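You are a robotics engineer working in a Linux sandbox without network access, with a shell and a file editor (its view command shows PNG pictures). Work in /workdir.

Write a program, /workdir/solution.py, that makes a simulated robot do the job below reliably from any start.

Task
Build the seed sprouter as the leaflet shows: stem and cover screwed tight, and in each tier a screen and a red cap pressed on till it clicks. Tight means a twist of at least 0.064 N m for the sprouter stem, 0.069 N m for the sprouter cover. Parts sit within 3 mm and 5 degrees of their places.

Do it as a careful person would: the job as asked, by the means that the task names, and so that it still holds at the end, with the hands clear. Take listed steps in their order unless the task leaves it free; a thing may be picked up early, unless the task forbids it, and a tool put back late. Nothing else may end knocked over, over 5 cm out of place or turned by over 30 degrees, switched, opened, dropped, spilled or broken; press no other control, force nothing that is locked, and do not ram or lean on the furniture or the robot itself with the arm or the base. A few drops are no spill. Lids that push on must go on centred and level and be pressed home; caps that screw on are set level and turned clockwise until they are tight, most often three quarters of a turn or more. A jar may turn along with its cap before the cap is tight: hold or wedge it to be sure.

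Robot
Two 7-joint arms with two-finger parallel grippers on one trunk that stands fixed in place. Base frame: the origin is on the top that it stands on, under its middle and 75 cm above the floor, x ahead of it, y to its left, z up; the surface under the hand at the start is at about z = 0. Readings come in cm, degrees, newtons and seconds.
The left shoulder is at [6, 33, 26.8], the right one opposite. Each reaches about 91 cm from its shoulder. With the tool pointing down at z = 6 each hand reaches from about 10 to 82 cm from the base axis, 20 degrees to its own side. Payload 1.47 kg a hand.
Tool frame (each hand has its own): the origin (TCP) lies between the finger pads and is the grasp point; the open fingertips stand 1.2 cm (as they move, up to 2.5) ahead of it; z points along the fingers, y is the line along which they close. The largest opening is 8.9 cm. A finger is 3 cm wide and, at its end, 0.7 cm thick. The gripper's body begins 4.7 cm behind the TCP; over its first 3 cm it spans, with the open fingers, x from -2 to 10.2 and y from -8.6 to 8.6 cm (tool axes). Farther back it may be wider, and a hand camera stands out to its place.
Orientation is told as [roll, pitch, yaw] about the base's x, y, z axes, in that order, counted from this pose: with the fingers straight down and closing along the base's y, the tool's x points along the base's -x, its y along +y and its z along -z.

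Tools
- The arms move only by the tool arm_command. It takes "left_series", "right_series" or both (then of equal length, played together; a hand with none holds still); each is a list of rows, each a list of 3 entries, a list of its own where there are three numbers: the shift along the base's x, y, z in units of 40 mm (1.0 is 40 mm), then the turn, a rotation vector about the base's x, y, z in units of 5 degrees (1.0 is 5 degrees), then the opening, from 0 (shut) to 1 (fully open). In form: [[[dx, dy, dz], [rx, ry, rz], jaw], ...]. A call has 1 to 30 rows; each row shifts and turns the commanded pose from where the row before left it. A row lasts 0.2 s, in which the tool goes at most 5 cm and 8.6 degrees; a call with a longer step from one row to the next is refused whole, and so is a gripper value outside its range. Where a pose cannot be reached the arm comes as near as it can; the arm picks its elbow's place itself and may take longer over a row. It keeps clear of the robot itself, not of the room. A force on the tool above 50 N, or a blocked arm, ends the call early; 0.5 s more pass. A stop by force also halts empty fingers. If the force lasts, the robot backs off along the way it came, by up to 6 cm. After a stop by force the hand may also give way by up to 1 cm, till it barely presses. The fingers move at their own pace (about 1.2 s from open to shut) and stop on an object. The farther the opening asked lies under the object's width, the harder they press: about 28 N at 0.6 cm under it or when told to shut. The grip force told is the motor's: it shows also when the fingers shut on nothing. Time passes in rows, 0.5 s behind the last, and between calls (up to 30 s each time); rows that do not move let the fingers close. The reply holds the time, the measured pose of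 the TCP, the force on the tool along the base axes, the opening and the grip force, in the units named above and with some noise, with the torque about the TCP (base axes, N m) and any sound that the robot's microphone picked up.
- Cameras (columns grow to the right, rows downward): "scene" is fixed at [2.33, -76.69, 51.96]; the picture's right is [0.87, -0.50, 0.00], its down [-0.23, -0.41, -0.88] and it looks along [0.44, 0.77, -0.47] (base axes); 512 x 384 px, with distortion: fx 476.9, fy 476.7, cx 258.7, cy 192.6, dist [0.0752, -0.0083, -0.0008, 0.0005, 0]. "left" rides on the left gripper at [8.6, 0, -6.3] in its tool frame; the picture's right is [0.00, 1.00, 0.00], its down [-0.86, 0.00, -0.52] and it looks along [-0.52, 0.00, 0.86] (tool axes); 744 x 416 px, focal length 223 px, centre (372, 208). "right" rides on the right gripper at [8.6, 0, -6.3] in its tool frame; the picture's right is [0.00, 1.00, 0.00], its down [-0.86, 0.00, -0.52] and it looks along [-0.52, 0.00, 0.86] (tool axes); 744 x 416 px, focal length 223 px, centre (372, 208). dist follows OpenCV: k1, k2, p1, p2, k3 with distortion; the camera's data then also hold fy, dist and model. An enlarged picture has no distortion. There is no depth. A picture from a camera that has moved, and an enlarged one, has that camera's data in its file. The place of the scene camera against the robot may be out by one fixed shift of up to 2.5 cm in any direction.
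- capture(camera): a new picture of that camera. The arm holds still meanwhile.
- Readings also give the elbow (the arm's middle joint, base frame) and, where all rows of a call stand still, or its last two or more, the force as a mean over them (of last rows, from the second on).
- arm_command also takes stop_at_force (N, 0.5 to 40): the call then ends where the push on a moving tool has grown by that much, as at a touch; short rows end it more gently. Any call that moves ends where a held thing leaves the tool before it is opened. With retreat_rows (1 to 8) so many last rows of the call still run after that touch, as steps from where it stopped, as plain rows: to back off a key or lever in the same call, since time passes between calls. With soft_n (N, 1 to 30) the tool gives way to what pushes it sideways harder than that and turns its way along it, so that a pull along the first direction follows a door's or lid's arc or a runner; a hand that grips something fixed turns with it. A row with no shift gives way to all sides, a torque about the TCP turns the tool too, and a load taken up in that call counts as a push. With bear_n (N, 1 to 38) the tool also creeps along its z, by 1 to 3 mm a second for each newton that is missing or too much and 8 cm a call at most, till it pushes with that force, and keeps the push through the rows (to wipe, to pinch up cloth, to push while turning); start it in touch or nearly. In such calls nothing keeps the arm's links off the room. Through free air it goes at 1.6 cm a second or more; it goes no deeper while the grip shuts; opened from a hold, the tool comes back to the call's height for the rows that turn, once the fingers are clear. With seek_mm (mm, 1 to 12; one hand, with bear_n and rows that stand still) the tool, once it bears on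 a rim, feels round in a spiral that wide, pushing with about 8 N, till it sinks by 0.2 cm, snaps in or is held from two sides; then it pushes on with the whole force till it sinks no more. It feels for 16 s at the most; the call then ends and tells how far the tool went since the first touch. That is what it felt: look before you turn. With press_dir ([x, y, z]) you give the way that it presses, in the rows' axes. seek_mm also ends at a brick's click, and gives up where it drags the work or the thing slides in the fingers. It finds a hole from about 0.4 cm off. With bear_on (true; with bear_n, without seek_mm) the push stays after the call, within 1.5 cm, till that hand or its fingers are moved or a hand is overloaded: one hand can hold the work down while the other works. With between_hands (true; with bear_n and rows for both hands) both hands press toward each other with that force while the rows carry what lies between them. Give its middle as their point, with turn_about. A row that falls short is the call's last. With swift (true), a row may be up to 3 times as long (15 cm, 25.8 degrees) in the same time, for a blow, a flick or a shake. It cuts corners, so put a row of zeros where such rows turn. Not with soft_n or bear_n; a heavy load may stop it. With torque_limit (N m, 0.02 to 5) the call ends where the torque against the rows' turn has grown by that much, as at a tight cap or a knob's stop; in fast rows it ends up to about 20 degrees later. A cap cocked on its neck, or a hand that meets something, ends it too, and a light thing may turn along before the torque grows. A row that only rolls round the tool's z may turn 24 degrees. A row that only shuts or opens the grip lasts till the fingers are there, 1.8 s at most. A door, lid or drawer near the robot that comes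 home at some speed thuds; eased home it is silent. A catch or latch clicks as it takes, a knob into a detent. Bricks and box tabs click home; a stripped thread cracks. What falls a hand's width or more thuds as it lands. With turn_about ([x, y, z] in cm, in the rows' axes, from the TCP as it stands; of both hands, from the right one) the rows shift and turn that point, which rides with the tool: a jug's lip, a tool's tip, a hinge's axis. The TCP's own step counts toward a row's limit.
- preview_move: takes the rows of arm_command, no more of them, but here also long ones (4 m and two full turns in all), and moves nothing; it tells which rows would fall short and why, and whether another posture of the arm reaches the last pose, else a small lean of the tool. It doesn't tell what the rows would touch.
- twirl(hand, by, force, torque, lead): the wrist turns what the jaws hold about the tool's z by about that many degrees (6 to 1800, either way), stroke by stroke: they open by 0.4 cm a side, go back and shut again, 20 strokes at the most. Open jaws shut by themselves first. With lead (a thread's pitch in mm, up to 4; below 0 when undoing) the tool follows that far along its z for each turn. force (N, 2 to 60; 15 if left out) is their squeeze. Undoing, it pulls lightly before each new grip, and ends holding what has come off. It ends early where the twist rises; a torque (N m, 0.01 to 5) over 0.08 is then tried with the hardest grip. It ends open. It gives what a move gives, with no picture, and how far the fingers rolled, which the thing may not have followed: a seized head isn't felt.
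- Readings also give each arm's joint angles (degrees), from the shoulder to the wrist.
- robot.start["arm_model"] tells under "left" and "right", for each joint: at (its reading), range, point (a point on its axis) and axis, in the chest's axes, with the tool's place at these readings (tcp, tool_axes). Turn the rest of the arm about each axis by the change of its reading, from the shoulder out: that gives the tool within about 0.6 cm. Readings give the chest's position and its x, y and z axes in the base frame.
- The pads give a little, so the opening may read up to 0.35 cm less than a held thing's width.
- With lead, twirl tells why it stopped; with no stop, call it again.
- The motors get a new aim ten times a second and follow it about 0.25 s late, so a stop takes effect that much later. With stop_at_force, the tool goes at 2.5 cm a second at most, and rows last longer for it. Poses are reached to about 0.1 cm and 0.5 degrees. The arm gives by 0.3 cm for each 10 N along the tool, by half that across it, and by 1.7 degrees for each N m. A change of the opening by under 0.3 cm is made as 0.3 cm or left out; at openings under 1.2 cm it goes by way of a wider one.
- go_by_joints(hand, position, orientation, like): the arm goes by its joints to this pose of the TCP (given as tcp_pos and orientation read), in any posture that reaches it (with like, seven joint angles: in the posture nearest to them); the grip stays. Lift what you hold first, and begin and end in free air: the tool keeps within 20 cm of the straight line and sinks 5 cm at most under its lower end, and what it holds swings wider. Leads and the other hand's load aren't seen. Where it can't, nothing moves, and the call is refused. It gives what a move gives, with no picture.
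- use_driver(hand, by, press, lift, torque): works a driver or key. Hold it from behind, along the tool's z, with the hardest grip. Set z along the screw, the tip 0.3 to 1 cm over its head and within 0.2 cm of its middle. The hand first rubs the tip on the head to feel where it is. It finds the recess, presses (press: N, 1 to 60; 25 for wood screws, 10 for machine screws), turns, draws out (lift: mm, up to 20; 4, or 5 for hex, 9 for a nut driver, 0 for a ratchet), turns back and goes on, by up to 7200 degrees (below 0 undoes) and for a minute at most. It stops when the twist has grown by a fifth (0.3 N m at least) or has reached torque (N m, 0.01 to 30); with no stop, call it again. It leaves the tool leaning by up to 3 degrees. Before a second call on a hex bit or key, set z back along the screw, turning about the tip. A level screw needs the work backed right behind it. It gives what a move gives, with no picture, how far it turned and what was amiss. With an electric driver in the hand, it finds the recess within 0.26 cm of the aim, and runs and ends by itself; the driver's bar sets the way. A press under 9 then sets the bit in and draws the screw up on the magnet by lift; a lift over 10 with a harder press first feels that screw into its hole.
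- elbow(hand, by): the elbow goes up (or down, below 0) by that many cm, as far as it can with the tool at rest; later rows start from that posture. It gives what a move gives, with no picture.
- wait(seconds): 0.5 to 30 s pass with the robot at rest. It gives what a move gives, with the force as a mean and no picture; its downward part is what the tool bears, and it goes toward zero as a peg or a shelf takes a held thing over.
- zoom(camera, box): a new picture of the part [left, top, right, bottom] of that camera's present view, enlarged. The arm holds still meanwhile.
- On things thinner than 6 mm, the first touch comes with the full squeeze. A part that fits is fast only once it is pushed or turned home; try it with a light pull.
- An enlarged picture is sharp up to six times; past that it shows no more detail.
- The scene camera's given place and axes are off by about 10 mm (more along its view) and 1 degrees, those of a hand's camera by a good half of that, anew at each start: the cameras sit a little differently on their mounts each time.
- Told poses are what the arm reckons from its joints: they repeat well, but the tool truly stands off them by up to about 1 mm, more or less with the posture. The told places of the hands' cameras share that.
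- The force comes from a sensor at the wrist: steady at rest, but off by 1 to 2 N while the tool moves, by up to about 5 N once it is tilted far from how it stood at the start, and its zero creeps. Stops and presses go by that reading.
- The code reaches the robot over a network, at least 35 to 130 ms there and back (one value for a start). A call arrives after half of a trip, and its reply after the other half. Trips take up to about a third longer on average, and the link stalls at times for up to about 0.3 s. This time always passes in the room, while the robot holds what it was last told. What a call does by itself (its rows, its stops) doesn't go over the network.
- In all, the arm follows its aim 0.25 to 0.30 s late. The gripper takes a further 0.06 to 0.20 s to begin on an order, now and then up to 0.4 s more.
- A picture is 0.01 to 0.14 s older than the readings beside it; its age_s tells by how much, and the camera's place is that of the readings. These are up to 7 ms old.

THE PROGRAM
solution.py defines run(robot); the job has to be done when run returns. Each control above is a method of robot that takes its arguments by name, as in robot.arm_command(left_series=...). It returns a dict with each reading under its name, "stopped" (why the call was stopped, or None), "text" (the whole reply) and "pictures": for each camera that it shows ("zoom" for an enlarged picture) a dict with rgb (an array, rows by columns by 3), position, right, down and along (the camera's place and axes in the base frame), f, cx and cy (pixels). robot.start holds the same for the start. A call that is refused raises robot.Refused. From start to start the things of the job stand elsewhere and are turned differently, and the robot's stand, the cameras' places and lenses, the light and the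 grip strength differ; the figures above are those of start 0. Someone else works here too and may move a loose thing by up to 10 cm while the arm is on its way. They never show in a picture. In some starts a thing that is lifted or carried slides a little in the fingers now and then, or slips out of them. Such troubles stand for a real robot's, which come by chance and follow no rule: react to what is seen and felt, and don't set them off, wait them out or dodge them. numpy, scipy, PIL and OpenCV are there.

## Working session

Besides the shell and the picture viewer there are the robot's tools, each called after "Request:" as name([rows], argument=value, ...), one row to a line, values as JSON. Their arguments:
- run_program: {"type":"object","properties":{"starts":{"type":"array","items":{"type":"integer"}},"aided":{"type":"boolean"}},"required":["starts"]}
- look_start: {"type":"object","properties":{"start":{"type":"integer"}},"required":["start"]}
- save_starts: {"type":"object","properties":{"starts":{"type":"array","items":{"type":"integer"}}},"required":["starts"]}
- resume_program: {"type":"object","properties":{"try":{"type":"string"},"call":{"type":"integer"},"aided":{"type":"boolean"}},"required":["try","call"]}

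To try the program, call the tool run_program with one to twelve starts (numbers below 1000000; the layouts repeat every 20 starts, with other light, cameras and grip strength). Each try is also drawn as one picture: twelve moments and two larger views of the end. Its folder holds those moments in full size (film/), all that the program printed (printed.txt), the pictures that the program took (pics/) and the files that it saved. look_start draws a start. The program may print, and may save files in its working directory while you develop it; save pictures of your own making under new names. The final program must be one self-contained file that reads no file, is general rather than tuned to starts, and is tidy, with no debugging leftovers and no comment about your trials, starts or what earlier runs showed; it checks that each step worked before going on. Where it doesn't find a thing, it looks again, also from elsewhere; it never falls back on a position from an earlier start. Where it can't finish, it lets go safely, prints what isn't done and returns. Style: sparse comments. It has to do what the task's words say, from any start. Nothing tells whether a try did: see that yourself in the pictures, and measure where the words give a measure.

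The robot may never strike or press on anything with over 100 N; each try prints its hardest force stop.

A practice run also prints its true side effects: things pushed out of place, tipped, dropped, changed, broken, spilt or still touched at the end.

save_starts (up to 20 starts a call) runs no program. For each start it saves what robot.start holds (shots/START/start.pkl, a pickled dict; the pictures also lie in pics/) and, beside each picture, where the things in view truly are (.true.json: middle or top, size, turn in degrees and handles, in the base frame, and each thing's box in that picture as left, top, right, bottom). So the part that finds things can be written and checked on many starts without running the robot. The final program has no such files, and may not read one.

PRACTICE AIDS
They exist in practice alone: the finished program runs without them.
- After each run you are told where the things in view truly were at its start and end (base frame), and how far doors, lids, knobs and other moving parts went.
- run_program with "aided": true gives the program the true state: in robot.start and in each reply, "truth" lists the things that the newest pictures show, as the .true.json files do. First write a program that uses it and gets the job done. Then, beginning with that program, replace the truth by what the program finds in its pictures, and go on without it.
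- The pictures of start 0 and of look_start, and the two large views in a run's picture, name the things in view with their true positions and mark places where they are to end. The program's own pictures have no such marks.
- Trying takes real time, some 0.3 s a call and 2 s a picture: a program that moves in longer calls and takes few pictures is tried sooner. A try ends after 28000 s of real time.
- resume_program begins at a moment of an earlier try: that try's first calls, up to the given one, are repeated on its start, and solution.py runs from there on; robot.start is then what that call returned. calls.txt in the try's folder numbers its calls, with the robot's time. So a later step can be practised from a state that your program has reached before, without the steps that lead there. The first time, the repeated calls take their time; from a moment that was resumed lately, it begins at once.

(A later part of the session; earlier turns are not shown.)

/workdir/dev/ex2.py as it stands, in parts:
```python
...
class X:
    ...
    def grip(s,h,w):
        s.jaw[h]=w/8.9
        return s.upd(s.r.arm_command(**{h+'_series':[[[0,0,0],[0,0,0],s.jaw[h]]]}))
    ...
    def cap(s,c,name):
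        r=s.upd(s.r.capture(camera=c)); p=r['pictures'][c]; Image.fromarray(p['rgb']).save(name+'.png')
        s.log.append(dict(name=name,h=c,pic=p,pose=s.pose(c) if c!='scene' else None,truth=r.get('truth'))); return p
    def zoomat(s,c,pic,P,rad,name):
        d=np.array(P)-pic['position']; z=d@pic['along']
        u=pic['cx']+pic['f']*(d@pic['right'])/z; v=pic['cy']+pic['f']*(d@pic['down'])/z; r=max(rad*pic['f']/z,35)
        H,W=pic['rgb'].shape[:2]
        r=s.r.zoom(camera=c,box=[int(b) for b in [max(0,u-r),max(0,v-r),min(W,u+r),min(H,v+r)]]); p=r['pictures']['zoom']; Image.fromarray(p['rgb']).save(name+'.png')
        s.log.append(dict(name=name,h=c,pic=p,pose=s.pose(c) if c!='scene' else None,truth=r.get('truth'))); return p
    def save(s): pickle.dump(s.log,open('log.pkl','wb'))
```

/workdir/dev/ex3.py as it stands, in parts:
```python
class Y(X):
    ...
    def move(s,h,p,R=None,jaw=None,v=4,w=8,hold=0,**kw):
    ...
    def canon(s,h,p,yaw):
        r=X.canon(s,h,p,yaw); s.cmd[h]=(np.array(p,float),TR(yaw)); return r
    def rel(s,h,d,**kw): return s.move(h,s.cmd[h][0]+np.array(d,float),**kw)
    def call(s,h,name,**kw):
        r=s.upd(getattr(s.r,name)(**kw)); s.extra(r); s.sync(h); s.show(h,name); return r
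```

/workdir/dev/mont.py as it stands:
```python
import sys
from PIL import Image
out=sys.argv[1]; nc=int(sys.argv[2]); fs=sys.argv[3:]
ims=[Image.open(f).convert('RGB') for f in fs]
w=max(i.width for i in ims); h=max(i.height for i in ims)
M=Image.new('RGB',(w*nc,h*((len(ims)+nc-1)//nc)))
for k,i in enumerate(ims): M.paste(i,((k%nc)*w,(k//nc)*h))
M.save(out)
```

View /tmp/v/a.png

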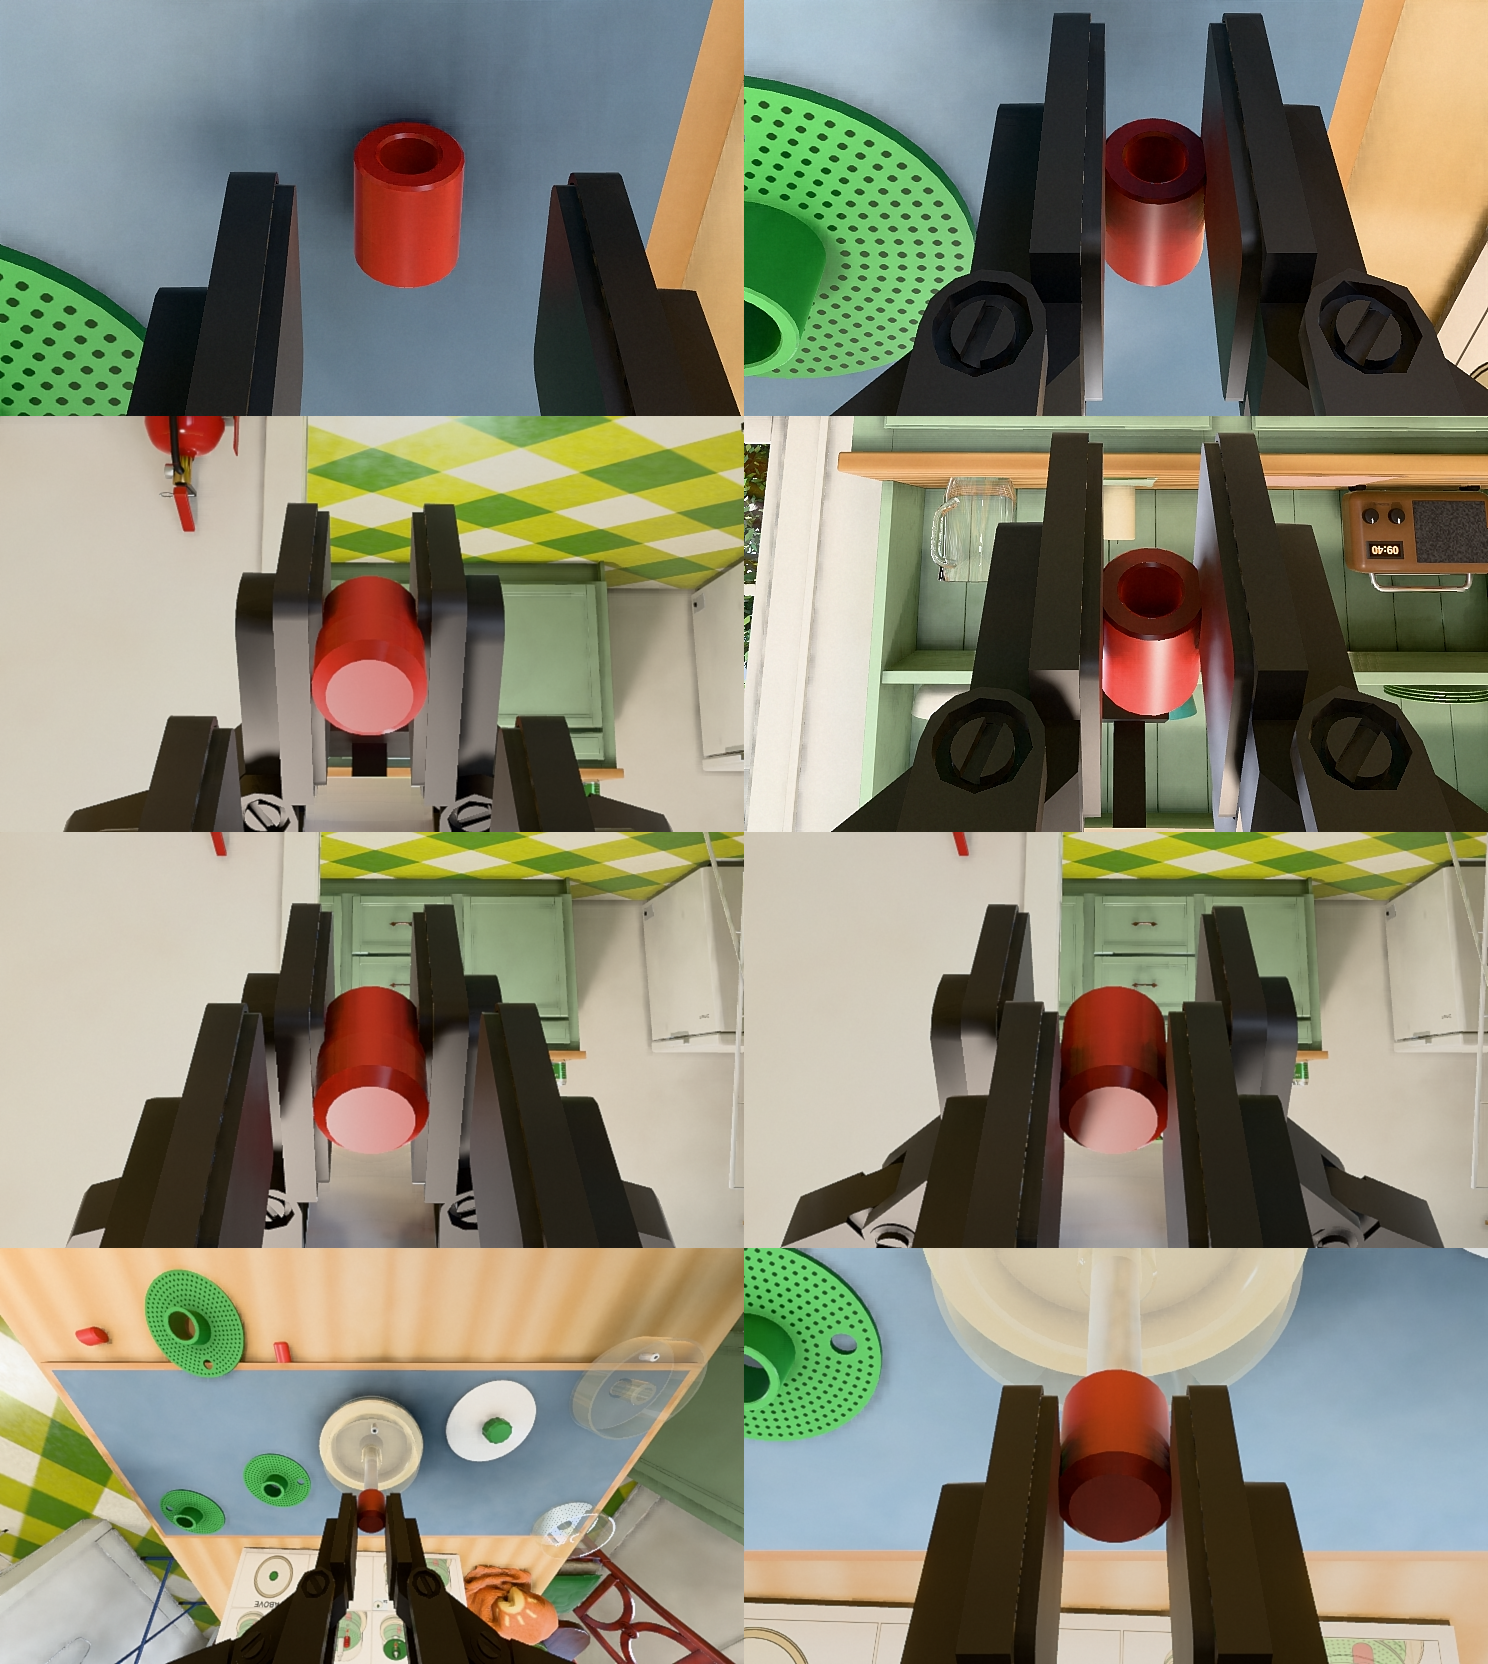

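```bash
cd /workdir && cat dev/ex2.py dev/ex3.py > solution.py && cat >> solution.py <<'EOF'
def run(robot):
    x=Y(robot); h='left'; x.jaw[h]=0
    def snap(n,P,r=6,h='left'):
        p=x.cap(h,n); x.zoomat(h,p,P,r,n+'z'); o={}
        for t in x.log[-2]['truth'] or []:
            if np.linalg.norm(np.array(t['centre'])[:2]-np.array(P)[:2])<7: print('   T',t['name'],t['centre'],t['yaw'],t['tilt']); o[t['name'].split()[-1]]=t
        return o
    def sh(t,h='left'):
        L=x.last; print(t,L['time'],L[h+'_tcp_pos'],L[h+'_contact_force'],L[h+'_torque'],L[h+'_grip_width'],L[h+'_finger_force'])
    T=snap('a',[31,0,15]); t=T['tier']; a=np.radians(t['yaw']-90)
    S=np.array(t['centre'])+3.6*np.array([np.cos(a),np.sin(a),0]); d=x.cmd[h][0]-T['cap']['centre']
    x.move(h,np.r_[S[:2],3.9+1.6+1.3]+d,hold=2); sh('above'); snap('b',[31.4,0,6],3)
    for i in range(14):
        x.rel(h,[0,0,-.12],hold=1); sh(i)
        if x.last[h+'_contact_force'][2]>35: break
    snap('c',[31.4,0,6],3)
    x.grip(h,2.4); x.rel(h,[0,0,12],v=2); snap('d',[31.4,0,6],3)
    x.rel(h,[0,0,5]); x.canon(h,[32.5,15.5,25],180)
    x.move(h,[32.5,15.5,.9+1.5+2.5+3],jaw=4.4/8.9); x.rel(h,[0,0,-3],v=.5,stop_at_force=5); x.grip(h,0); sh('grip')
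    x.rel(h,[0,0,14],v=2); x.move(h,[35,0,14.5+4],hold=2); T=snap('e',[35,0,15])
    x.rel(h,(np.array(T['stem']['centre'])-T['cover']['centre'])*[1,1,0],hold=1)
    x.rel(h,[0,0,-2],v=.3,stop_at_force=4); sh('set'); snap('f',[35,0,15])
    x.call(h,'twirl',hand=h,by=1800,lead=1.0,torque=.11); snap('g',[35,0,15])
    x.save()
EOF
```

```text
(no output)
```

Request:
resume_program(try="012_start0", call=89, aided=true)

```text
start 0: the program ran to its end; ended at 280 s after 41 calls; force stops 0; side effects: none; picture: runs/013_start0/film.png
truly, at the start (base frame, cm): sprouter tier middle [47.5, 15.5, 2.4], turned -90.0 degrees; seed screen middle [42.0, -14.3, 2.0], turned -178.0 degrees; sprouter tier middle [51.2, 33.5, 2.4], turned 82.0 degrees; seed screen middle [48.5, -29.8, 2.0], turned -18.0 degrees; sprouter tier middle [27.8, 29.9, 2.4], turned -98.0 degrees; seed screen middle [21.5, -18.8, 1.6], turned 94.0 degrees; sprouter stem middle [49.5, 0.0, 6.0], turned -90.0 degrees; siphon cap middle [22.4, -30.2, 0.8], turned -172.0 degrees; siphon cap middle [23.9, -10.0, 0.8], turned 88.0 degrees; siphon cap middle [50.3, -7.7, 1.7], turned -175.0 degrees; sprouter cover middle [32.5, 15.5, 2.5], turned -90.0 degrees; sprouter base middle [35.0, 0.0, 3.0], turned -90.0 degrees; sprouter work board middle [40.0, 0.0, 1.1], turned -90.0 degrees; orange t-shirt middle [73.6, 29.3, 3.2], its own corners (two of the hem, then the upper outer ends) [[75.0, 21.1, 0.2], [73.2, 27.9, 0.2], [83.9, 33.9, 0.1], [66.1, 23.6, 0.1]], the middle of its top edge [76.1, 37.0, 0.6], 19% lying open; sprouter leaflet middle [68.9, -4.2, 13.3], turned -93.0 degrees
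truly, at the end (base frame, cm): sprouter tier middle [34.7, 0.2, 5.4], turned -99.0 degrees; seed screen middle [42.0, -14.3, 2.0], turned -178.0 degrees; sprouter tier middle [51.2, 33.5, 2.4], turned 82.0 degrees; seed screen middle [48.5, -29.8, 2.0], turned -18.0 degrees; sprouter tier middle [27.8, 29.9, 2.4], turned -98.0 degrees; seed screen middle [21.5, -18.8, 1.6], turned 94.0 degrees; sprouter stem middle [34.7, 0.2, 9.0], turned -77.0 degrees; siphon cap middle [22.4, -30.2, 0.8], turned -172.0 degrees; siphon cap middle [23.9, -10.0, 0.8], turned 88.0 degrees; siphon cap middle [31.2, 0.7, 5.7], turned 7.0 degrees; sprouter cover middle [34.7, 0.2, 14.8], turned -110.0 degrees; sprouter base middle [34.7, 0.2, 3.0], turned -90.0 degrees; sprouter work board middle [40.0, 0.0, 1.1], turned -90.0 degrees; sprouter leaflet middle [68.9, -4.2, 13.3], turned -93.0 degrees; herb stand work board middle [40.0, -12.5, -23.7], turned 0.0 degrees
33, 9.31] [-4.0, 2.7, 13.2] [0.22, 0.22, 0.0] 1.57 28.2
6 186.8 [31.62, 0.42, 8.54] [1.6, -1.2, 1.2] [-0.03, -0.03, -0.01] 1.57 27.6
7 187.8 [31.64, 0.42, 8.45] [0.4, -0.5, 1.0] [0.01, -0.06, -0.01] 1.57 28.0
8 188.8 [31.63, 0.4, 8.32] [0.6, -0.4, 0.8] [0.0, 0.0, -0.01] 1.57 28.0
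9 189.8 [31.64, 0.39, 8.27] [0.4, -0.4, 1.9] [0.01, 0.01, 0.0] 1.57 27.7
10 190.8 [31.69, 0.39, 8.27] [-0.5, 0.1, 4.8] [0.08, 0.0, -0.01] 1.57 27.7
11 191.8 [31.68, 0.36, 8.27] [-0.2, 0.1, 6.4] [0.07, -0.02, 0.0] 1.57 27.6
12 192.8 [31.68, 0.35, 8.26] [-0.9, 1.6, 9.1] [0.1, 0.0, -0.01] 1.57 28.2
13 193.7 [31.68, 0.34, 8.26] [-1.2, 2.4, 11.1] [0.15, 0.08, -0.01] 1.57 27.8
   T sprouter tier [35.0, 0.0, 5.4] -95.0 0
   T sprouter stem [35.0, 0.0, 9.0] -77.0 0
   T siphon cap [31.4, 0.3, 5.6] 8.0 0
   T sprouter base [35.0, 0.0, 3.0] -90.0 0
   T sprouter tier [34.7, 0.2, 5.4] -99.0 0
   T sprouter stem [34.7, 0.2, 9.0] -77.0 0
   T siphon cap [31.2, 0.7, 5.7] 7.0 0
   T sprouter base [34.7, 0.2, 3.0] -90.0 0
grip 208.3 [32.51, 15.48, 4.9] [-0.2, 0.0, 0.5] [-0.02, -0.03, -0.01] 3.01 27.4
   T sprouter tier [34.7, 0.2, 5.4] -99.0 0
   T sprouter stem [34.7, 0.2, 9.0] -77.0 0
   T siphon cap [31.2, 0.7, 5.7] 7.0 0
   T sprouter cover [34.9, 0.0, 16.0] -90.0 0
   T sprouter base [34.7, 0.2, 3.0] -90.0 0
   T sprouter work board [40.0, 0.0, 1.1] -90.0 0
STOP stopped in row 5 (left hand): the force on the tool changed by as much as was asked; the commanded pose now lies on the row's line, as far along as the tool got
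   >> stopped in row 5 (left hand): the force on the tool changed by as much as was asked; the commanded pose now lies on the row's line, as far along as the tool got
set 215.2 [34.69, 0.18, 17.57] [-0.8, 0.2, 1.1] [-0.05, -0.03, -0.01] 3.01 28.1
   T sprouter tier [34.7, 0.2, 5.4] -99.0 0
   T sprouter stem [34.7, 0.2, 9.0] -77.0 0
   T siphon cap [31.2, 0.7, 5.7] 7.0 0
   T sprouter cover [34.7, 0.2, 15.1] -90.0 0
   T sprouter base [34.7, 0.2, 3.0] -90.0 0
   T sprouter work board [40.0, 0.0, 1.1] -90.0 0
   >> fingers rolled: 1100.0
   >> strokes: 7
twirl left t 280.0 [34.7, 0.15, 17.26] [0.4, -0.8, -20.3] F [0.3, -0.3, 0.5] T [0.03, 0.04, -0.01] w 4.48 0.1 q [24.3, -3.1, 24.7, 129.9, 0.8, 52.4, -151.8] None
   T sprouter tier [34.7, 0.2, 5.4] -99.0 0
   T sprouter stem [34.7, 0.2, 9.0] -77.0 0
   T siphon cap [31.2, 0.7, 5.7] 7.0 0
   T sprouter cover [34.7, 0.2, 14.8] -110.0 0
   T sprouter base [34.7, 0.2, 3.0] -90.0 0
   T sprouter work board [40.0, 0.0, 1.1] -90.0 0
```

```bash
cd /workdir && R=runs/013_start0 && python3 dev/mont.py /tmp/v/a.png 2 $R/bz.png $R/cz.png $R/dz.png $R/ez.png $R/fz.png $R/gz.png; grep -v "^   T" $R/printed.txt | cut -c1-160 | head -24
```

```text
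above 179.4 [31.59, 0.39, 9.44] [0.2, 0.0, 1.3] [0.01, -0.04, -0.01] 1.57 27.5
0 180.9 [31.57, 0.39, 9.43] [-0.4, 0.4, 2.8] [0.06, 0.01, -0.01] 1.57 28.2
1 181.8 [31.57, 0.38, 9.41] [-1.7, 1.8, 7.0] [0.17, 0.09, -0.02] 1.57 27.5
2 182.8 [31.6, 0.34, 9.39] [-1.9, 1.8, 8.6] [0.2, 0.1, -0.02] 1.57 28.0
3 183.9 [31.61, 0.35, 9.34] [-2.3, 2.9, 10.6] [0.21, 0.18, -0.02] 1.57 27.8
4 184.8 [31.61, 0.34, 9.33] [-3.4, 2.1, 11.4] [0.2, 0.24, 0.0] 1.57 28.1
5 185.8 [31.63, 0.33, 9.31] [-4.0, 2.7, 13.2] [0.22, 0.22, 0.0] 1.57 28.2
6 186.8 [31.62, 0.42, 8.54] [1.6, -1.2, 1.2] [-0.03, -0.03, -0.01] 1.57 27.6
7 187.8 [31.64, 0.42, 8.45] [0.4, -0.5, 1.0] [0.01, -0.06, -0.01] 1.57 28.0
8 188.8 [31.63, 0.4, 8.32] [0.6, -0.4, 0.8] [0.0, 0.0, -0.01] 1.57 28.0
9 189.8 [31.64, 0.39, 8.27] [0.4, -0.4, 1.9] [0.01, 0.01, 0.0] 1.57 27.7
10 190.8 [31.69, 0.39, 8.27] [-0.5, 0.1, 4.8] [0.08, 0.0, -0.01] 1.57 27.7
11 191.8 [31.68, 0.36, 8.27] [-0.2, 0.1, 6.4] [0.07, -0.02, 0.0] 1.57 27.6
12 192.8 [31.68, 0.35, 8.26] [-0.9, 1.6, 9.1] [0.1, 0.0, -0.01] 1.57 28.2
13 193.7 [31.68, 0.34, 8.26] [-1.2, 2.4, 11.1] [0.15, 0.08, -0.01] 1.57 27.8
grip 208.3 [32.51, 15.48, 4.9] [-0.2, 0.0, 0.5] [-0.02, -0.03, -0.01] 3.01 27.4
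STOP stopped in row 5 (left hand): the force on the tool changed by as much as was asked; the commanded pose now lies on the row's line, as far along as the too
   >> stopped in row 5 (left hand): the force on the tool changed by as much as was asked; the commanded pose now lies on the row's line, as far along as the to
set 215.2 [34.69, 0.18, 17.57] [-0.8, 0.2, 1.1] [-0.05, -0.03, -0.01] 3.01 28.1
   >> fingers rolled: 1100.0
   >> strokes: 7
twirl left t 280.0 [34.7, 0.15, 17.26] [0.4, -0.8, -20.3] F [0.3, -0.3, 0.5] T [0.03, 0.04, -0.01] w 4.48 0.1 q [24.3, -3.1, 24.7, 129.9, 0.8, 52.4, -151.8] Non
```

View /tmp/v/a.png

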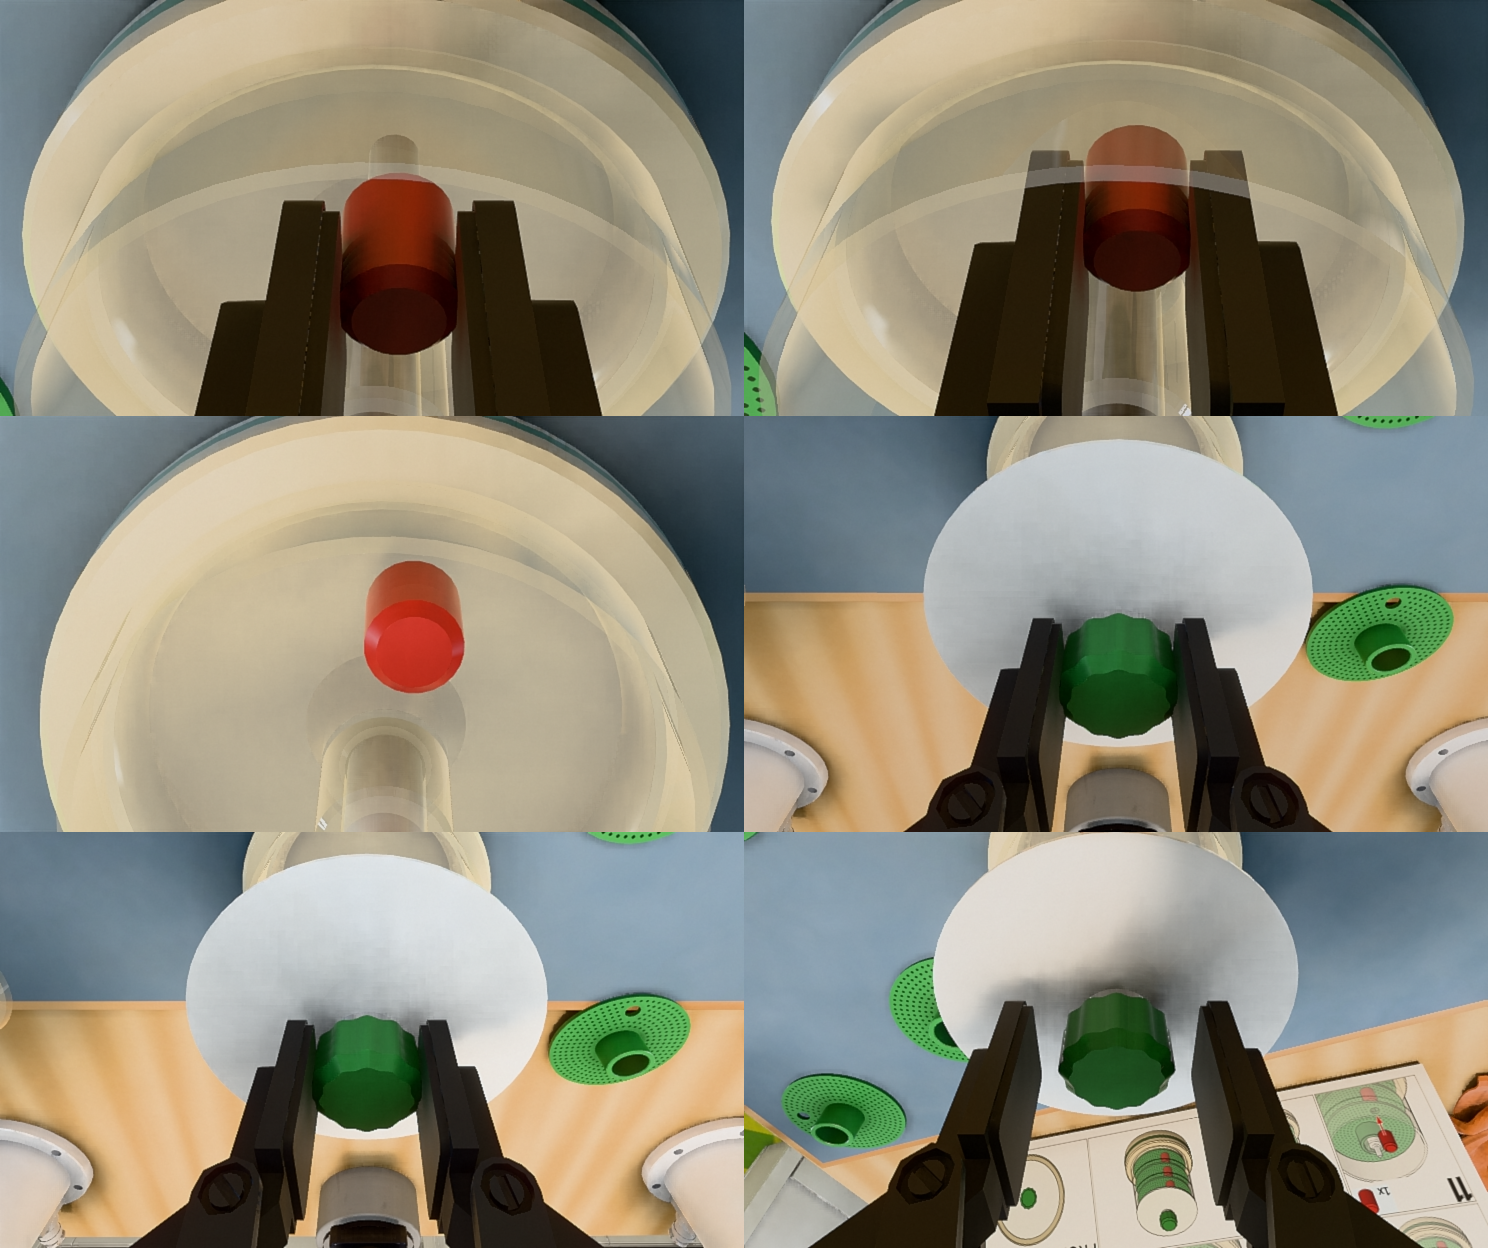

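```bash
cd /workdir && grep -n "twirl" -B4 runs/013_start0/printed.txt | cut -c1-400; grep -n -i "twirl" -B6 runs/006_start0/printed.txt | cut -c1-300 | tail -20; ls start0 start0/pics shots/0 shots/0/pics; python3 - <<'EOF'
import pickle,json
L=pickle.load(open('runs/013_start0/log.pkl','rb'))
for l in L:
    for t in l['truth'] or []:
        if 'cover' in t['name'] or 'stem' in t['name']: print(l['name'],t)
p=L[0]['pic']; print({k:v for k,v in p.items() if k!='rgb'}, L[0]['pose'])
EOF
```

```text
46-   T sprouter base [34.7, 0.2, 3.0] -90.0 0
47-   T sprouter work board [40.0, 0.0, 1.1] -90.0 0
48-   >> fingers rolled: 1100.0
49-   >> strokes: 7
50:twirl left t 280.0 [34.7, 0.15, 17.26] [0.4, -0.8, -20.3] F [0.3, -0.3, 0.5] T [0.03, 0.04, -0.01] w 4.48 0.1 q [24.3, -3.1, 24.7, 129.9, 0.8, 52.4, -151.8] None
8-   >> stopped in row 17 (right hand): the force on the tool changed by as much as was asked; the commanded pose now lies on the row's line, as far along as the tool got
9-down right t 19.2 [35.05, 0.0, 12.3] [0.0, 0.0, -90.1] F [-0.8, 0.4, 0.7] T [-0.07, -0.11, 0.0] w 1.4 28.0 q [43.2, 2.9, 5.5, 132.3, -0.4, 44.8, -41.0] stopped in row 17 (right hand): the force on the tool changed by as much as was asked; the commanded pose now lies on the row's line, as far along
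10-wait right t 20.2 [35.05, 0.0, 12.3] [0.0, 0.0, -90.1] F [-0.5, 0.3, 0.5] T [-0.06, -0.09, -0.01] w 1.4 28.2 q [43.2, 2.9, 5.5, 132.3, -0.4, 44.8, -41.0] None
11-   >> fingers rolled: 1040.0
12-   >> strokes: 8
13-   >> stopped: the twist at the wrist rose to the torque asked for
14:twirl right t 89.5 [35.08, -0.01, 11.93] [0.0, 0.1, 155.6] F [-0.1, 0.1, 0.4] T [-0.01, -0.02, -0.01] w 2.16 0.0 q [30.4, 3.5, 18.3, 132.5, -1.7, 44.3, 74.3] the twist at the wrist rose to the torque asked for
shots/0:
pics
start.pkl

shots/0/pics:
000_left.json
000_left.png
000_left.true.json
000_right.json
000_right.png
000_right.true.json
000_scene.json
000_scene.png
000_scene.true.json

start0:
pics

start0/pics:
000_left.json
000_left.png
000_right.json
000_right.png
000_scene.json
000_scene.png
a {'name': 'sprouter stem', 'centre': [35.0, 0.0, 9.0], 'size': [1.4, 1.4, 10.2], 'yaw': -77.0, 'tilt': 0, 'foot_top_z': [3.9, 14.1]}
a {'name': 'sprouter cover', 'centre': [32.5, 15.5, 2.5], 'size': [11.2, 11.2, 3.1], 'yaw': -90.0, 'tilt': 0, 'foot_top_z': [0.9, 4.0]}
az {'name': 'sprouter stem', 'centre': [35.0, 0.0, 9.0], 'size': [1.4, 1.4, 10.2], 'yaw': -77.0, 'tilt': 0, 'foot_top_z': [3.9, 14.1]}
az {'name': 'sprouter cover', 'centre': [32.5, 15.5, 2.5], 'size': [11.2, 11.2, 3.1], 'yaw': -90.0, 'tilt': 0, 'foot_top_z': [0.9, 4.0]}
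b {'name': 'sprouter stem', 'centre': [35.0, 0.0, 9.0], 'size': [1.4, 1.4, 10.2], 'yaw': -77.0, 'tilt': 0, 'foot_top_z': [3.9, 14.1]}
b {'name': 'sprouter cover', 'centre': [32.5, 15.5, 2.5], 'size': [11.2, 11.2, 3.1], 'yaw': -90.0, 'tilt': 0, 'foot_top_z': [0.9, 4.0]}
bz {'name': 'sprouter stem', 'centre': [35.0, 0.0, 9.0], 'size': [1.4, 1.4, 10.2], 'yaw': -77.0, 'tilt': 0, 'foot_top_z': [3.9, 14.1]}
bz {'name': 'sprouter cover', 'centre': [32.5, 15.5, 2.5], 'size': [11.2, 11.2, 3.1], 'yaw': -90.0, 'tilt': 0, 'foot_top_z': [0.9, 4.0]}
c {'name': 'sprouter stem', 'centre': [35.0, 0.0, 9.0], 'size': [1.4, 1.4, 10.2], 'yaw': -77.0, 'tilt': 0, 'foot_top_z': [3.9, 14.1]}
c {'name': 'sprouter cover', 'centre': [32.5, 15.5, 2.5], 'size': [11.2, 11.2, 3.1], 'yaw': -90.0, 'tilt': 0, 'foot_top_z': [0.9, 4.0]}
cz {'name': 'sprouter stem', 'centre': [35.0, 0.0, 9.0], 'size': [1.4, 1.4, 10.2], 'yaw': -77.0, 'tilt': 0, 'foot_top_z': [3.9, 14.1]}
cz {'name': 'sprouter cover', 'centre': [32.5, 15.5, 2.5], 'size': [11.2, 11.2, 3.1], 'yaw': -90.0, 'tilt': 0, 'foot_top_z': [0.9, 4.0]}
d {'name': 'sprouter stem', 'centre': [34.7, 0.2, 9.0], 'size': [1.4, 1.4, 10.2], 'yaw': -77.0, 'tilt': 0, 'foot_top_z': [3.9, 14.1]}
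d {'name': 'sprouter cover', 'centre': [32.5, 15.5, 2.5], 'size': [11.2, 11.2, 3.1], 'yaw': -90.0, 'tilt': 0, 'foot_top_z': [0.9, 4.0]}
dz {'name': 'sprouter stem', 'centre': [34.7, 0.2, 9.0], 'size': [1.4, 1.4, 10.2], 'yaw': -77.0, 'tilt': 0, 'foot_top_z': [3.9, 14.1]}
dz {'name': 'sprouter cover', 'centre': [32.5, 15.5, 2.5], 'size': [11.2, 11.2, 3.1], 'yaw': -90.0, 'tilt': 0, 'foot_top_z': [0.9, 4.0]}
e {'name': 'sprouter stem', 'centre': [34.7, 0.2, 9.0], 'size': [1.4, 1.4, 10.2], 'yaw': -77.0, 'tilt': 0, 'foot_top_z': [3.9, 14.1]}
e {'name': 'sprouter cover', 'centre': [34.9, 0.0, 16.0], 'size': [11.2, 11.2, 3.1], 'yaw': -90.0, 'tilt': 0, 'foot_top_z': [14.5, 17.6]}
ez {'name': 'sprouter stem', 'centre': [34.7, 0.2, 9.0], 'size': [1.4, 1.4, 10.2], 'yaw': -77.0, 'tilt': 0, 'foot_top_z': [3.9, 14.1]}
ez {'name': 'sprouter cover', 'centre': [34.9, 0.0, 16.0], 'size': [11.2, 11.2, 3.1], 'yaw': -90.0, 'tilt': 0, 'foot_top_z': [14.4, 17.6]}
f {'name': 'sprouter stem', 'centre': [34.7, 0.2, 9.0], 'size': [1.4, 1.4, 10.2], 'yaw': -77.0, 'tilt': 0, 'foot_top_z': [3.9, 14.1]}
f {'name': 'sprouter cover', 'centre': [34.7, 0.2, 15.1], 'size': [11.2, 11.2, 3.1], 'yaw': -90.0, 'tilt': 0, 'foot_top_z': [13.5, 16.6]}
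fz {'name': 'sprouter stem', 'centre': [34.7, 0.2, 9.0], 'size': [1.4, 1.4, 10.2], 'yaw': -77.0, 'tilt': 0, 'foot_top_z': [3.9, 14.1]}
fz {'name': 'sprouter cover', 'centre': [34.7, 0.2, 15.1], 'size': [11.2, 11.2, 3.1], 'yaw': -90.0, 'tilt': 0, 'foot_top_z': [13.5, 16.6]}
g {'name': 'sprouter stem', 'centre': [34.7, 0.2, 9.0], 'size': [1.4, 1.4, 10.2], 'yaw': -77.0, 'tilt': 0, 'foot_top_z': [3.9, 14.1]}
g {'name': 'sprouter cover', 'centre': [34.7, 0.2, 14.8], 'size': [11.2, 11.2, 3.1], 'yaw': -110.0, 'tilt': 0, 'foot_top_z': [13.2, 16.3]}
gz {'name': 'sprouter stem', 'centre': [34.7, 0.2, 9.0], 'size': [1.4, 1.4, 10.2], 'yaw': -77.0, 'tilt': 0, 'foot_top_z': [3.9, 14.1]}
gz {'name': 'sprouter cover', 'centre': [34.7, 0.2, 14.8], 'size': [11.2, 11.2, 3.1], 'yaw': -110.0, 'tilt': 0, 'foot_top_z': [13.2, 16.3]}
{'position': array([ 2.139e+01, -2.000e-02,  2.824e+01]), 'right': array([2.e-03, 1.e+00, 1.e-04]), 'down': array([ 0.856 , -0.0018,  0.517 ]), 'along': array([ 0.517, -0.001, -0.856]), 'f': 222.8, 'cx': 372.0, 'cy': 208.0, 'age_s': 0.028} (array([30.01, -0.04, 21.97]), array([[-9.99996954e-01,  1.74532837e-03, -1.74532571e-03],
       [ 1.74532571e-03,  9.99998477e-01,  3.04617110e-06],
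       [ 1.74532837e-03,  2.11758237e-22, -9.99998477e-01]]))
```

```bash
mkdir -p /workdir/src && cd /workdir && cat > src/a_geom.py <<'EOF'
"""Builds the seed sprouter: stem, three times tier, screen and cap, then the cover.

Lengths are in cm and angles in degrees. Poses are 4 x 4 matrices. A part's z is its axis, its
origin the middle of its lower end, and its x points to its spigot or to the hole for it.
"""
import cv2
import numpy as np
from numpy.linalg import inv, norm
from scipy.optimize import least_squares
from scipy.spatial.transform import Rotation

SIDES = {"left": 1, "right": -1}
DOWN = np.diag([-1.0, 1.0, -1.0])
UP = np.array([0.0, 0.0, 1.0])


def spin(vector):
    return Rotation.from_rotvec(vector, degrees=True).as_matrix()


def rotvec(matrix):
    return Rotation.from_matrix(matrix).as_rotvec(degrees=True)


def frame(position=(0, 0, 0), axes=np.eye(3)):
    pose = np.eye(4)
    pose[:3, :3], pose[:3, 3] = axes, position
    return pose


def apply(pose, points):
    return np.asarray(points) @ pose[:3, :3].T + pose[:3, 3]


def shifted(pose, by):
    return frame(by) @ pose


def turned(pose, angle):
    return pose @ frame(axes=spin(UP * angle))


def pointing(yaw, tilt=0.0):
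    """Tool axes, fingers down; the camera lies toward yaw + 180 and a tilt raises it."""
    return spin(UP * yaw) @ spin([0, tilt, 0]) @ DOWN


def wrap(angle):
    return (angle + 180) % 360 - 180


def bearing(vector):
    return np.degrees(np.arctan2(vector[1], vector[0]))


def heading(angle):
    return np.array([np.cos(np.radians(angle)), np.sin(np.radians(angle)), 0.0])


def unit(vector):
    return vector / np.maximum(norm(vector, axis=-1, keepdims=True), 1e-9)


def swing(axis):
    """The shortest rotation vector that takes the vertical to this axis."""
    cross = np.cross(UP, axis) + [1e-12, 0, 0]
    return cross / norm(cross) * np.degrees(np.arctan2(norm(cross), axis[2]))


def lean(pose):
    return norm(swing(pose[:3, 2]))


def apart(a, b):
    return norm(a[:2, 3] - b[:2, 3])


EOF
cat > src/b_vision.py <<'EOF'
class Shape:
    """A turned part: circular edges (r, z), outer walls (r, z0, z1), opaque rings (r0, r1, z0, z1)."""

    def __init__(self, circles, walls=(), rings=()):
        self.circles, self.walls, self.rings = list(circles), list(walls), list(rings)
        self.radius = max(r for r, _ in self.circles)
        self.height = max(z for _, z in self.circles)

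    def carrying(self, other, z):
        return Shape(self.circles + [(r, a + z) for r, a in other.circles],
                     self.walls + [(r, a + z, b + z) for r, a, b in other.walls],
                     self.rings + [(r, s, a + z, b + z) for r, s, a, b in other.rings])

    def outline(self, eye):
        """Short strokes, five points each, along the edges that show from eye."""
        along = np.linspace(-0.4, 0.4, 5)
        strokes = []
        for r, z in self.circles:
            count = int(14 + 7 * r)
            angle = (np.arange(count)[:, None] + along) * 2 * np.pi / count
            strokes.append(np.stack([r * np.cos(angle), r * np.sin(angle), z + 0 * angle], -1))
        for r, low, high in self.walls:
            if norm(eye[:2]) > 1.5 * r:
                count = int(4 + 2 * (high - low))
                z = low + (np.arange(count)[:, None] + 0.5 + along) * (high - low) / count
                for side in (-1, 1):
                    graze = bearing(eye) + side * np.degrees(np.arccos(r / norm(eye[:2])))
                    strokes.append(r * heading(graze) + z[..., None] * UP)
        strokes = np.concatenate(strokes)
        middle = strokes[:, 2]
        ray = middle[:, None] + unit(eye - middle)[:, None] * np.arange(0.12, 14, 0.12)[:, None]
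        r, z = norm(ray[..., :2], axis=-1), ray[..., 2]
        for r0, r1, z0, z1 in self.rings:
            hit = (r > r0 + 0.02) & (r < r1 - 0.02) & (z > z0 + 0.02) & (z < z1 - 0.02)
            keep = ~hit.any(1)
            strokes, r, z = strokes[keep], r[keep], z[keep]
        return strokes


BASE = Shape([(6.5, 2.8), (6.3, 3.0), (5.08, 3.0), (4.69, 1.35), (1.2, 3.0), (6.5, 1.2), (6.5, 1.8)],
             rings=[(-1, 6.5, 0, 1.3), (5.0, 6.5, 0, 2.8), (5.08, 6.3, 0, 3.0), (-1, 1.2, 0, 3.0),
                    (-1, 0.3, 0, 4.2)])
STEM = Shape([(0.7, 0.05), (0.7, 8.9), (0.2, 10.2)], [(0.7, 0.2, 8.8), (0.3, 9.1, 10.0)],
             [(-1, 0.7, 0, 9.0), (-1, 0.3, 0, 10.1)])
TIER = Shape([(5.5, 3.0), (5.25, 3.0), (5.25, 0.3), (5.48, 0.11), (1.2, 2.88), (0.75, 3.0), (1.2, 0.3)])
SCREEN = Shape([(4.98, 0.3), (1.6, 2.15), (1.27, 2.2)], rings=[(1.27, 4.98, 0, 0.3), (1.27, 1.6, 0, 2.15)])
COVER = Shape([(5.6, 0.3), (1.45, 2.85), (1.2, 3.1), (1.45, 1.6)],
              rings=[(-1, 5.6, 0, 0.3), (-1, 1.45, 1.6, 2.85), (-1, 1.2, 0, 3.1)])
CAP = Shape([(0.8, 0.0), (0.45, 0.0), (0.8, 1.8), (0.6, 2.0)], [(0.8, 0.1, 1.7)],
            [(-1, 0.8, 0, 1.8), (-1, 0.68, 0, 2.0)])

CAMERA = frame([8.6, 0, -6.3], np.array([[0, 1, 0], [-0.856, 0, -0.517], [-0.517, 0, 0.856]]).T)
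FOCAL, PICTURE = 222.8, np.array([744, 416])
WIDEST = 8.9


def finger_reach(opening):
    return 2.5 - 1.3 * max(0, (opening - 3.5) / (WIDEST - 3.5)) ** 1.7


def finger_boxes(opening):
    """The pads, their backs and the knuckles, as low and high corners in the tool frame."""
    half, tip = opening / 2, finger_reach(opening)
    boxes = []
    for x, thick, z0, z1 in ((1.55, 0.7, tip - 3.9, tip), (1.1, 1.4, -4.7, tip - 1.4), (1.7, 3.2, -4.7, tip - 3.6)):
        boxes += [[(-x, half, z0), (x, half + thick, z1)], [(-x, -half - thick, z0), (x, -half, z1)]]
    return np.array(boxes + [[(-2.1, -6, -12), (2.1, 6, -4.7)]])


class View:
    """A picture from a hand camera, with the tool's pose and the camera's mount."""

    def __init__(self, picture, tool, mount, opening):
        self.rgb = picture["rgb"].astype(np.float32)
        self.smooth = cv2.GaussianBlur(self.rgb, (0, 0), 0.8)
        self.f, self.centre = picture["f"], np.array([picture["cx"], picture["cy"]]) - 0.5
        self.size = np.array(self.rgb.shape[1::-1])
        self.tool, self.mount, self.opening = tool, mount, opening

    @property
    def eye(self):
        return self.tool @ self.mount

    def project(self, points):
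        local = apply(inv(self.eye), points)
        return local[..., :2] / np.maximum(local[..., 2:], 0.1) * self.f + self.centre

    def on_level(self, pixel, z):
        eye = self.eye
        ray = eye[:3, :3] @ np.r_[(np.asarray(pixel) - self.centre) / self.f, 1]
        return eye[:3, 3] + ray * (z - eye[2, 3]) / min(ray[2], -1e-3)

    def scale(self, point):
        return self.f / max(apply(inv(self.eye), point)[2], 1.0)

    def sample(self, pixels):
        grid = pixels.reshape(-1, pixels.shape[-2], 2).astype(np.float32)
        colours = cv2.remap(self.smooth, grid, None, cv2.INTER_LINEAR, borderMode=cv2.BORDER_REPLICATE)
        return colours.reshape(pixels.shape[:-1] + (3,))

    def colours(self, points):
        return self.sample(self.project(points))

    def shows(self, points, margin=0.06):
        """Which points lie in the picture and not behind the gripper."""
        pixels = self.project(points)
        seen = ((pixels > 3) & (pixels < self.size - 4)).all(-1)
        start = self.mount[:3, 3]
        step = apply(inv(self.tool), points) - start + 1e-9
        for low, high in finger_boxes(self.opening):
            a, b = (low - margin - start) / step, (high + margin - start) / step
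            enter, leave = np.minimum(a, b).max(-1), np.maximum(a, b).min(-1)
            seen &= (enter > leave) | (enter > 1)
        return seen


class Edges:
    """The edges that a view shows near a posed shape's outline: up to four across each stroke."""

    def __init__(self, view, shape, pose, reach):
        self.view = view
        strokes = apply(pose, shape.outline(apply(inv(pose), view.eye[:3, 3])))
        self.total = len(strokes)
        strokes = strokes[view.shows(strokes).all(1)]
        self.points = strokes[:, 2]
        self.offset = self.weight = np.zeros((0, 4))
        self.pixels = self.normal = np.zeros((0, 2))
        if not len(strokes):
            return
        pixels = view.project(strokes)
        normal = unit(np.gradient(pixels, axis=1))[..., ::-1] * [1, -1]
        self.pixels, self.normal = pixels[:, 2], normal[:, 2]
        steps = np.arange(-np.ceil(reach) - 1.5, np.ceil(reach) + 1.6, 0.5)
        profile = view.sample(pixels[:, :, None] + normal[:, :, None] * steps[:, None]).mean(1)
        slope = norm(profile[:, 4:] - profile[:, :-4], axis=-1) / 2
        before, here, after = slope[:, :-2], slope[:, 1:-1], slope[:, 2:]
        strength = np.where((here > before) & (here >= after), np.maximum(here - 0.7, 0), 0)
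        offset = steps[3:-3] + 0.25 * (before - after) / np.minimum(before + after - 2 * here, -1e-6)
        best = np.argsort(-strength, axis=1)[:, :4]
        strength = np.take_along_axis(strength, best, 1)
        self.offset, self.weight = np.take_along_axis(offset, best, 1), strength / (strength + 3)

    def jacobian(self, pivot):
        """Pixels across each stroke for a shift (cm) and a turn (degrees) about the pivot."""
        eye = self.view.eye
        local = apply(inv(eye), self.points)
        depth = local[:, 2:]
        pull = np.c_[self.normal, -(self.normal * local[:, :2]).sum(1, keepdims=True) / depth]
        pull = pull * self.view.f / depth @ eye[:3, :3].T
        return np.c_[pull, np.radians(np.cross(self.points - pivot, pull))]

    def matched(self, blur=1.2):
        fit = self.weight * np.exp(-0.5 * (self.offset / blur) ** 2)
        best = fit.argmax(1)[:, None]
        return np.take_along_axis(self.offset, best, 1)[:, 0], np.take_along_axis(fit, best, 1)[:, 0]


def freedom(shift, rise=None, tilt=0.0):
    """The spread that a fit may use: sideways, in height and in tilt."""
    return np.diag([shift, shift, shift if rise is None else rise, tilt, tilt, 0.0])


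def best_step(jacobian, offset, weight, start, spread):
    """The pose step, in units of its prior spread, that puts most strokes on an edge."""
    rng = np.random.default_rng(0)
    size = len(start)
    jacobian, offset, weight = (a.astype(np.float32) for a in (jacobian, offset, weight))

    def fits(steps, blur):
        miss = (steps.astype(np.float32) @ jacobian.T)[..., None] - offset
        return weight * np.exp(-0.5 * np.minimum(miss / np.float32(blur), 8) ** 2)

    def score(steps, blur):
        return fits(steps, blur).max(-1).sum(-1) - 0.5 * ((steps + start) ** 2).sum(-1)

    def polish(step, blur):
        for blur in (2 * blur, 1.5 * blur, blur, blur, blur):
            fit = fits(step[None], blur)[0]
            pick = np.arange(len(fit)), fit.argmax(1)
            gain = jacobian.T * fit[pick] / blur ** 2
            step = np.linalg.solve(gain @ jacobian + np.eye(size), gain @ offset[pick] - start)
        return step

    steps = np.zeros((1, size))
    if spread:
        steps = rng.normal(size=(1200, size)) * spread
        for _ in range(5):
            blur = max(1.0, 0.3 * (steps @ jacobian.T).std(0).mean())
            steps = steps[np.argsort(-score(steps, blur))[:30]]
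            kick = np.linalg.cholesky(np.cov(steps.T) + 1e-6 * np.eye(size))
            kept = steps
            steps = np.r_[kept, np.repeat(kept, 15, 0) + rng.normal(size=(450, size)) @ kick.T * 0.5]
        steps = np.r_[kept[:8], np.zeros((1, size))]
    steps = np.array([polish(step, 0.8) for step in steps])
    return steps[score(steps, 0.8).argmax()]


def fit(views, shape, guess, spread):
    """Moves a shape onto its edges in the views. Gives its pose and the share of it that matches."""
    pose, state = guess, np.zeros(6)
    centre = UP * shape.height / 2
    for search in (1.0, 0.2, 0, 0):
        pivot = apply(pose, centre)
        size = norm(spread[:3], axis=0).max() + 0.5 * np.radians(spread[3:].max()) * shape.height
        edges = [Edges(v, shape, pose, 3 + 2.2 * search * size * v.scale(pivot)) for v in views]
        if sum(len(e.points) for e in edges) < 12:
            return pose, 0.0
        step = best_step(np.concatenate([e.jacobian(pivot) for e in edges]) @ spread,
                         np.concatenate([e.offset for e in edges]),
                         np.concatenate([e.weight for e in edges]), state, search)
        state += step
        move = spread @ step
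        pose = frame(pivot + move[:3], spin(move[3:])) @ shifted(pose, -pivot)
    match = np.concatenate([Edges(v, shape, pose, 3).matched()[1] for v in views])
    return pose, float(match.sum() / max(len(match), 12))


def calibrate(views, poses):
    """The camera's mount and the base's place from views of the base, each fitted by itself."""
    edges = [Edges(view, BASE, pose, 3) for view, pose in zip(views, poses)]
    matches = [e.matched() for e in edges]
    outlines = [apply(inv(pose), e.points) @ pose[:3, :3].T for e, pose in zip(edges, poses)]
    outlines = [o @ spin(swing(pose[:3, 2])) for o, pose in zip(outlines, poses)]

    def mount(x):
        return CAMERA @ frame(x[:3], spin(x[3:6]))

    def misses(x):
        parts = [x[:6] / 2]
        for view, e, outline, (offset, weight) in zip(views, edges, outlines, matches):
            view.mount = mount(x)
            parts.append((((view.project(outline + x[6:]) - e.pixels) * e.normal).sum(1) - offset) * weight)
        return np.concatenate(parts)

    x = np.r_[np.zeros(6), np.median([pose[:3, 3] for pose in poses], axis=0)]
    for scale in (3.0, 0.5):
        x = least_squares(misses, x, loss="cauchy", f_scale=scale, max_nfev=30).x
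    misses(x)
    return mount(x), frame(x[6:])


EOF
cat > dev/lib.py <<'EOF'
import pickle,sys,glob,time,os
exec(''.join(open(f).read() for f in sorted(glob.glob('/workdir/src/[a-c]_*.py'))))
np.set_printoptions(precision=3,suppress=True,linewidth=170)
STARTS=[0,2,4,6,7,8,9,11,12,13,16,17]
def load(s): return pickle.load(open(f'/workdir/runs/010_start{s}/log.pkl','rb'))
def mkview(l,mount=CAMERA,off=None):
    p=l['pic']; R=np.array([p['right'],p['down'],p['along']]).T@inv(CAMERA[:3,:3]); R=Rotation.from_matrix(R).as_matrix()
    pos=l['pose'][0] if off is None else p['position']-off-R@CAMERA[:3,3]
    return View(p,frame(pos,R),mount,l.get('w',8.9))
def draw(v,shape,pose,im=None,k=1):
    if im is None: im=cv2.resize(v.rgb.astype(np.uint8)[...,::-1].copy(),None,fx=k,fy=k,interpolation=cv2.INTER_CUBIC)
    e=Edges(v,shape,pose,3)
    if len(e.points):
        for uv,w in zip(e.pixels,e.matched()[1]):
            cv2.circle(im,tuple(int(a) for a in ((uv+.5)*k-.5)*16),int(1.3*16),(255,0,255) if w>.3 else (255,200,0),-1,cv2.LINE_AA,4)
    return im
def mont(ims,nc,out='/tmp/v/a.png'):
    ims=list(ims); h=max(i.shape[0] for i in ims); w=max(i.shape[1] for i in ims)
    M=np.zeros((h*((len(ims)+nc-1)//nc),w*nc,3),np.uint8)
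    for k,i in enumerate(ims): M[k//nc*h:k//nc*h+i.shape[0],k%nc*w:k%nc*w+i.shape[1]]=i
    cv2.imwrite(out,M)
EOF
cat > /tmp/t1.py <<'EOF'
exec(open('/workdir/dev/lib.py').read())
for s in STARTS[:2]:
    L=load(s)
    for h in SIDES:
        d=np.array([l['pic']['position']-mkview(l).eye[:3,3] for l in L[:-1] if l['h']==h]); print(s,h,d.mean(0),d.std(0))
        B=[t for t in L[-1]['T'] if 'base' in t['name']][0]['centre']
        V=[mkview(l,off=d.mean(0)) for l in L if l['name'].startswith('cal_'+h)]
        t0=time.time()
        F=[fit([v],BASE,frame([B[0],B[1],.9]),freedom(.6,.6,1)) for v in V]
        print([round(f[1],2) for f in F],time.time()-t0)
        m,b=calibrate(V,[f[0] for f in F]); D=inv(CAMERA)@m; print(D[:3,3],rotvec(D[:3,:3]),b[:3,3],time.time()-t0)
mont([draw(v,BASE,b) for v in V],2)
EOF
python3 /tmp/t1.py
```

```text
0 left [-0.003 -0.021 -0.041] [0.02  0.022 0.019]
[0.61, 0.71, 0.7, 0.73, 0.58, 0.73] 0.9539763927459717
[ 0.138 -0.129  0.006] [ 0.563 -0.176 -0.084] [35.046 -0.032  0.884] 1.0455577373504639
0 right [0.033 0.093 0.015] [0.015 0.019 0.017]
[0.58, 0.72, 0.75, 0.76, 0.64, 0.75] 0.853764533996582
[-0.454 -0.007 -0.603] [ 0.417  0.008 -0.133] [35.065 -0.006  0.945] 0.949662446975708
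2 left [ 0.016 -0.013 -0.021] [0.021 0.019 0.025]
[0.63, 0.7, 0.74, 0.73, 0.57, 0.72] 0.8340561389923096
[ 0.227  0.136 -0.935] [-0.275  0.651  0.228] [35.038 -0.032  0.889] 0.9359924793243408
2 right [-0.088 -0.09   0.012] [0.019 0.022 0.019]
[0.57, 0.7, 0.74, 0.74, 0.64, 0.75] 0.8347606658935547
[ 0.495  0.493 -0.786] [ 0.036 -1.018  0.263] [35.03  -0.098  0.885] 1.002619981765747
```

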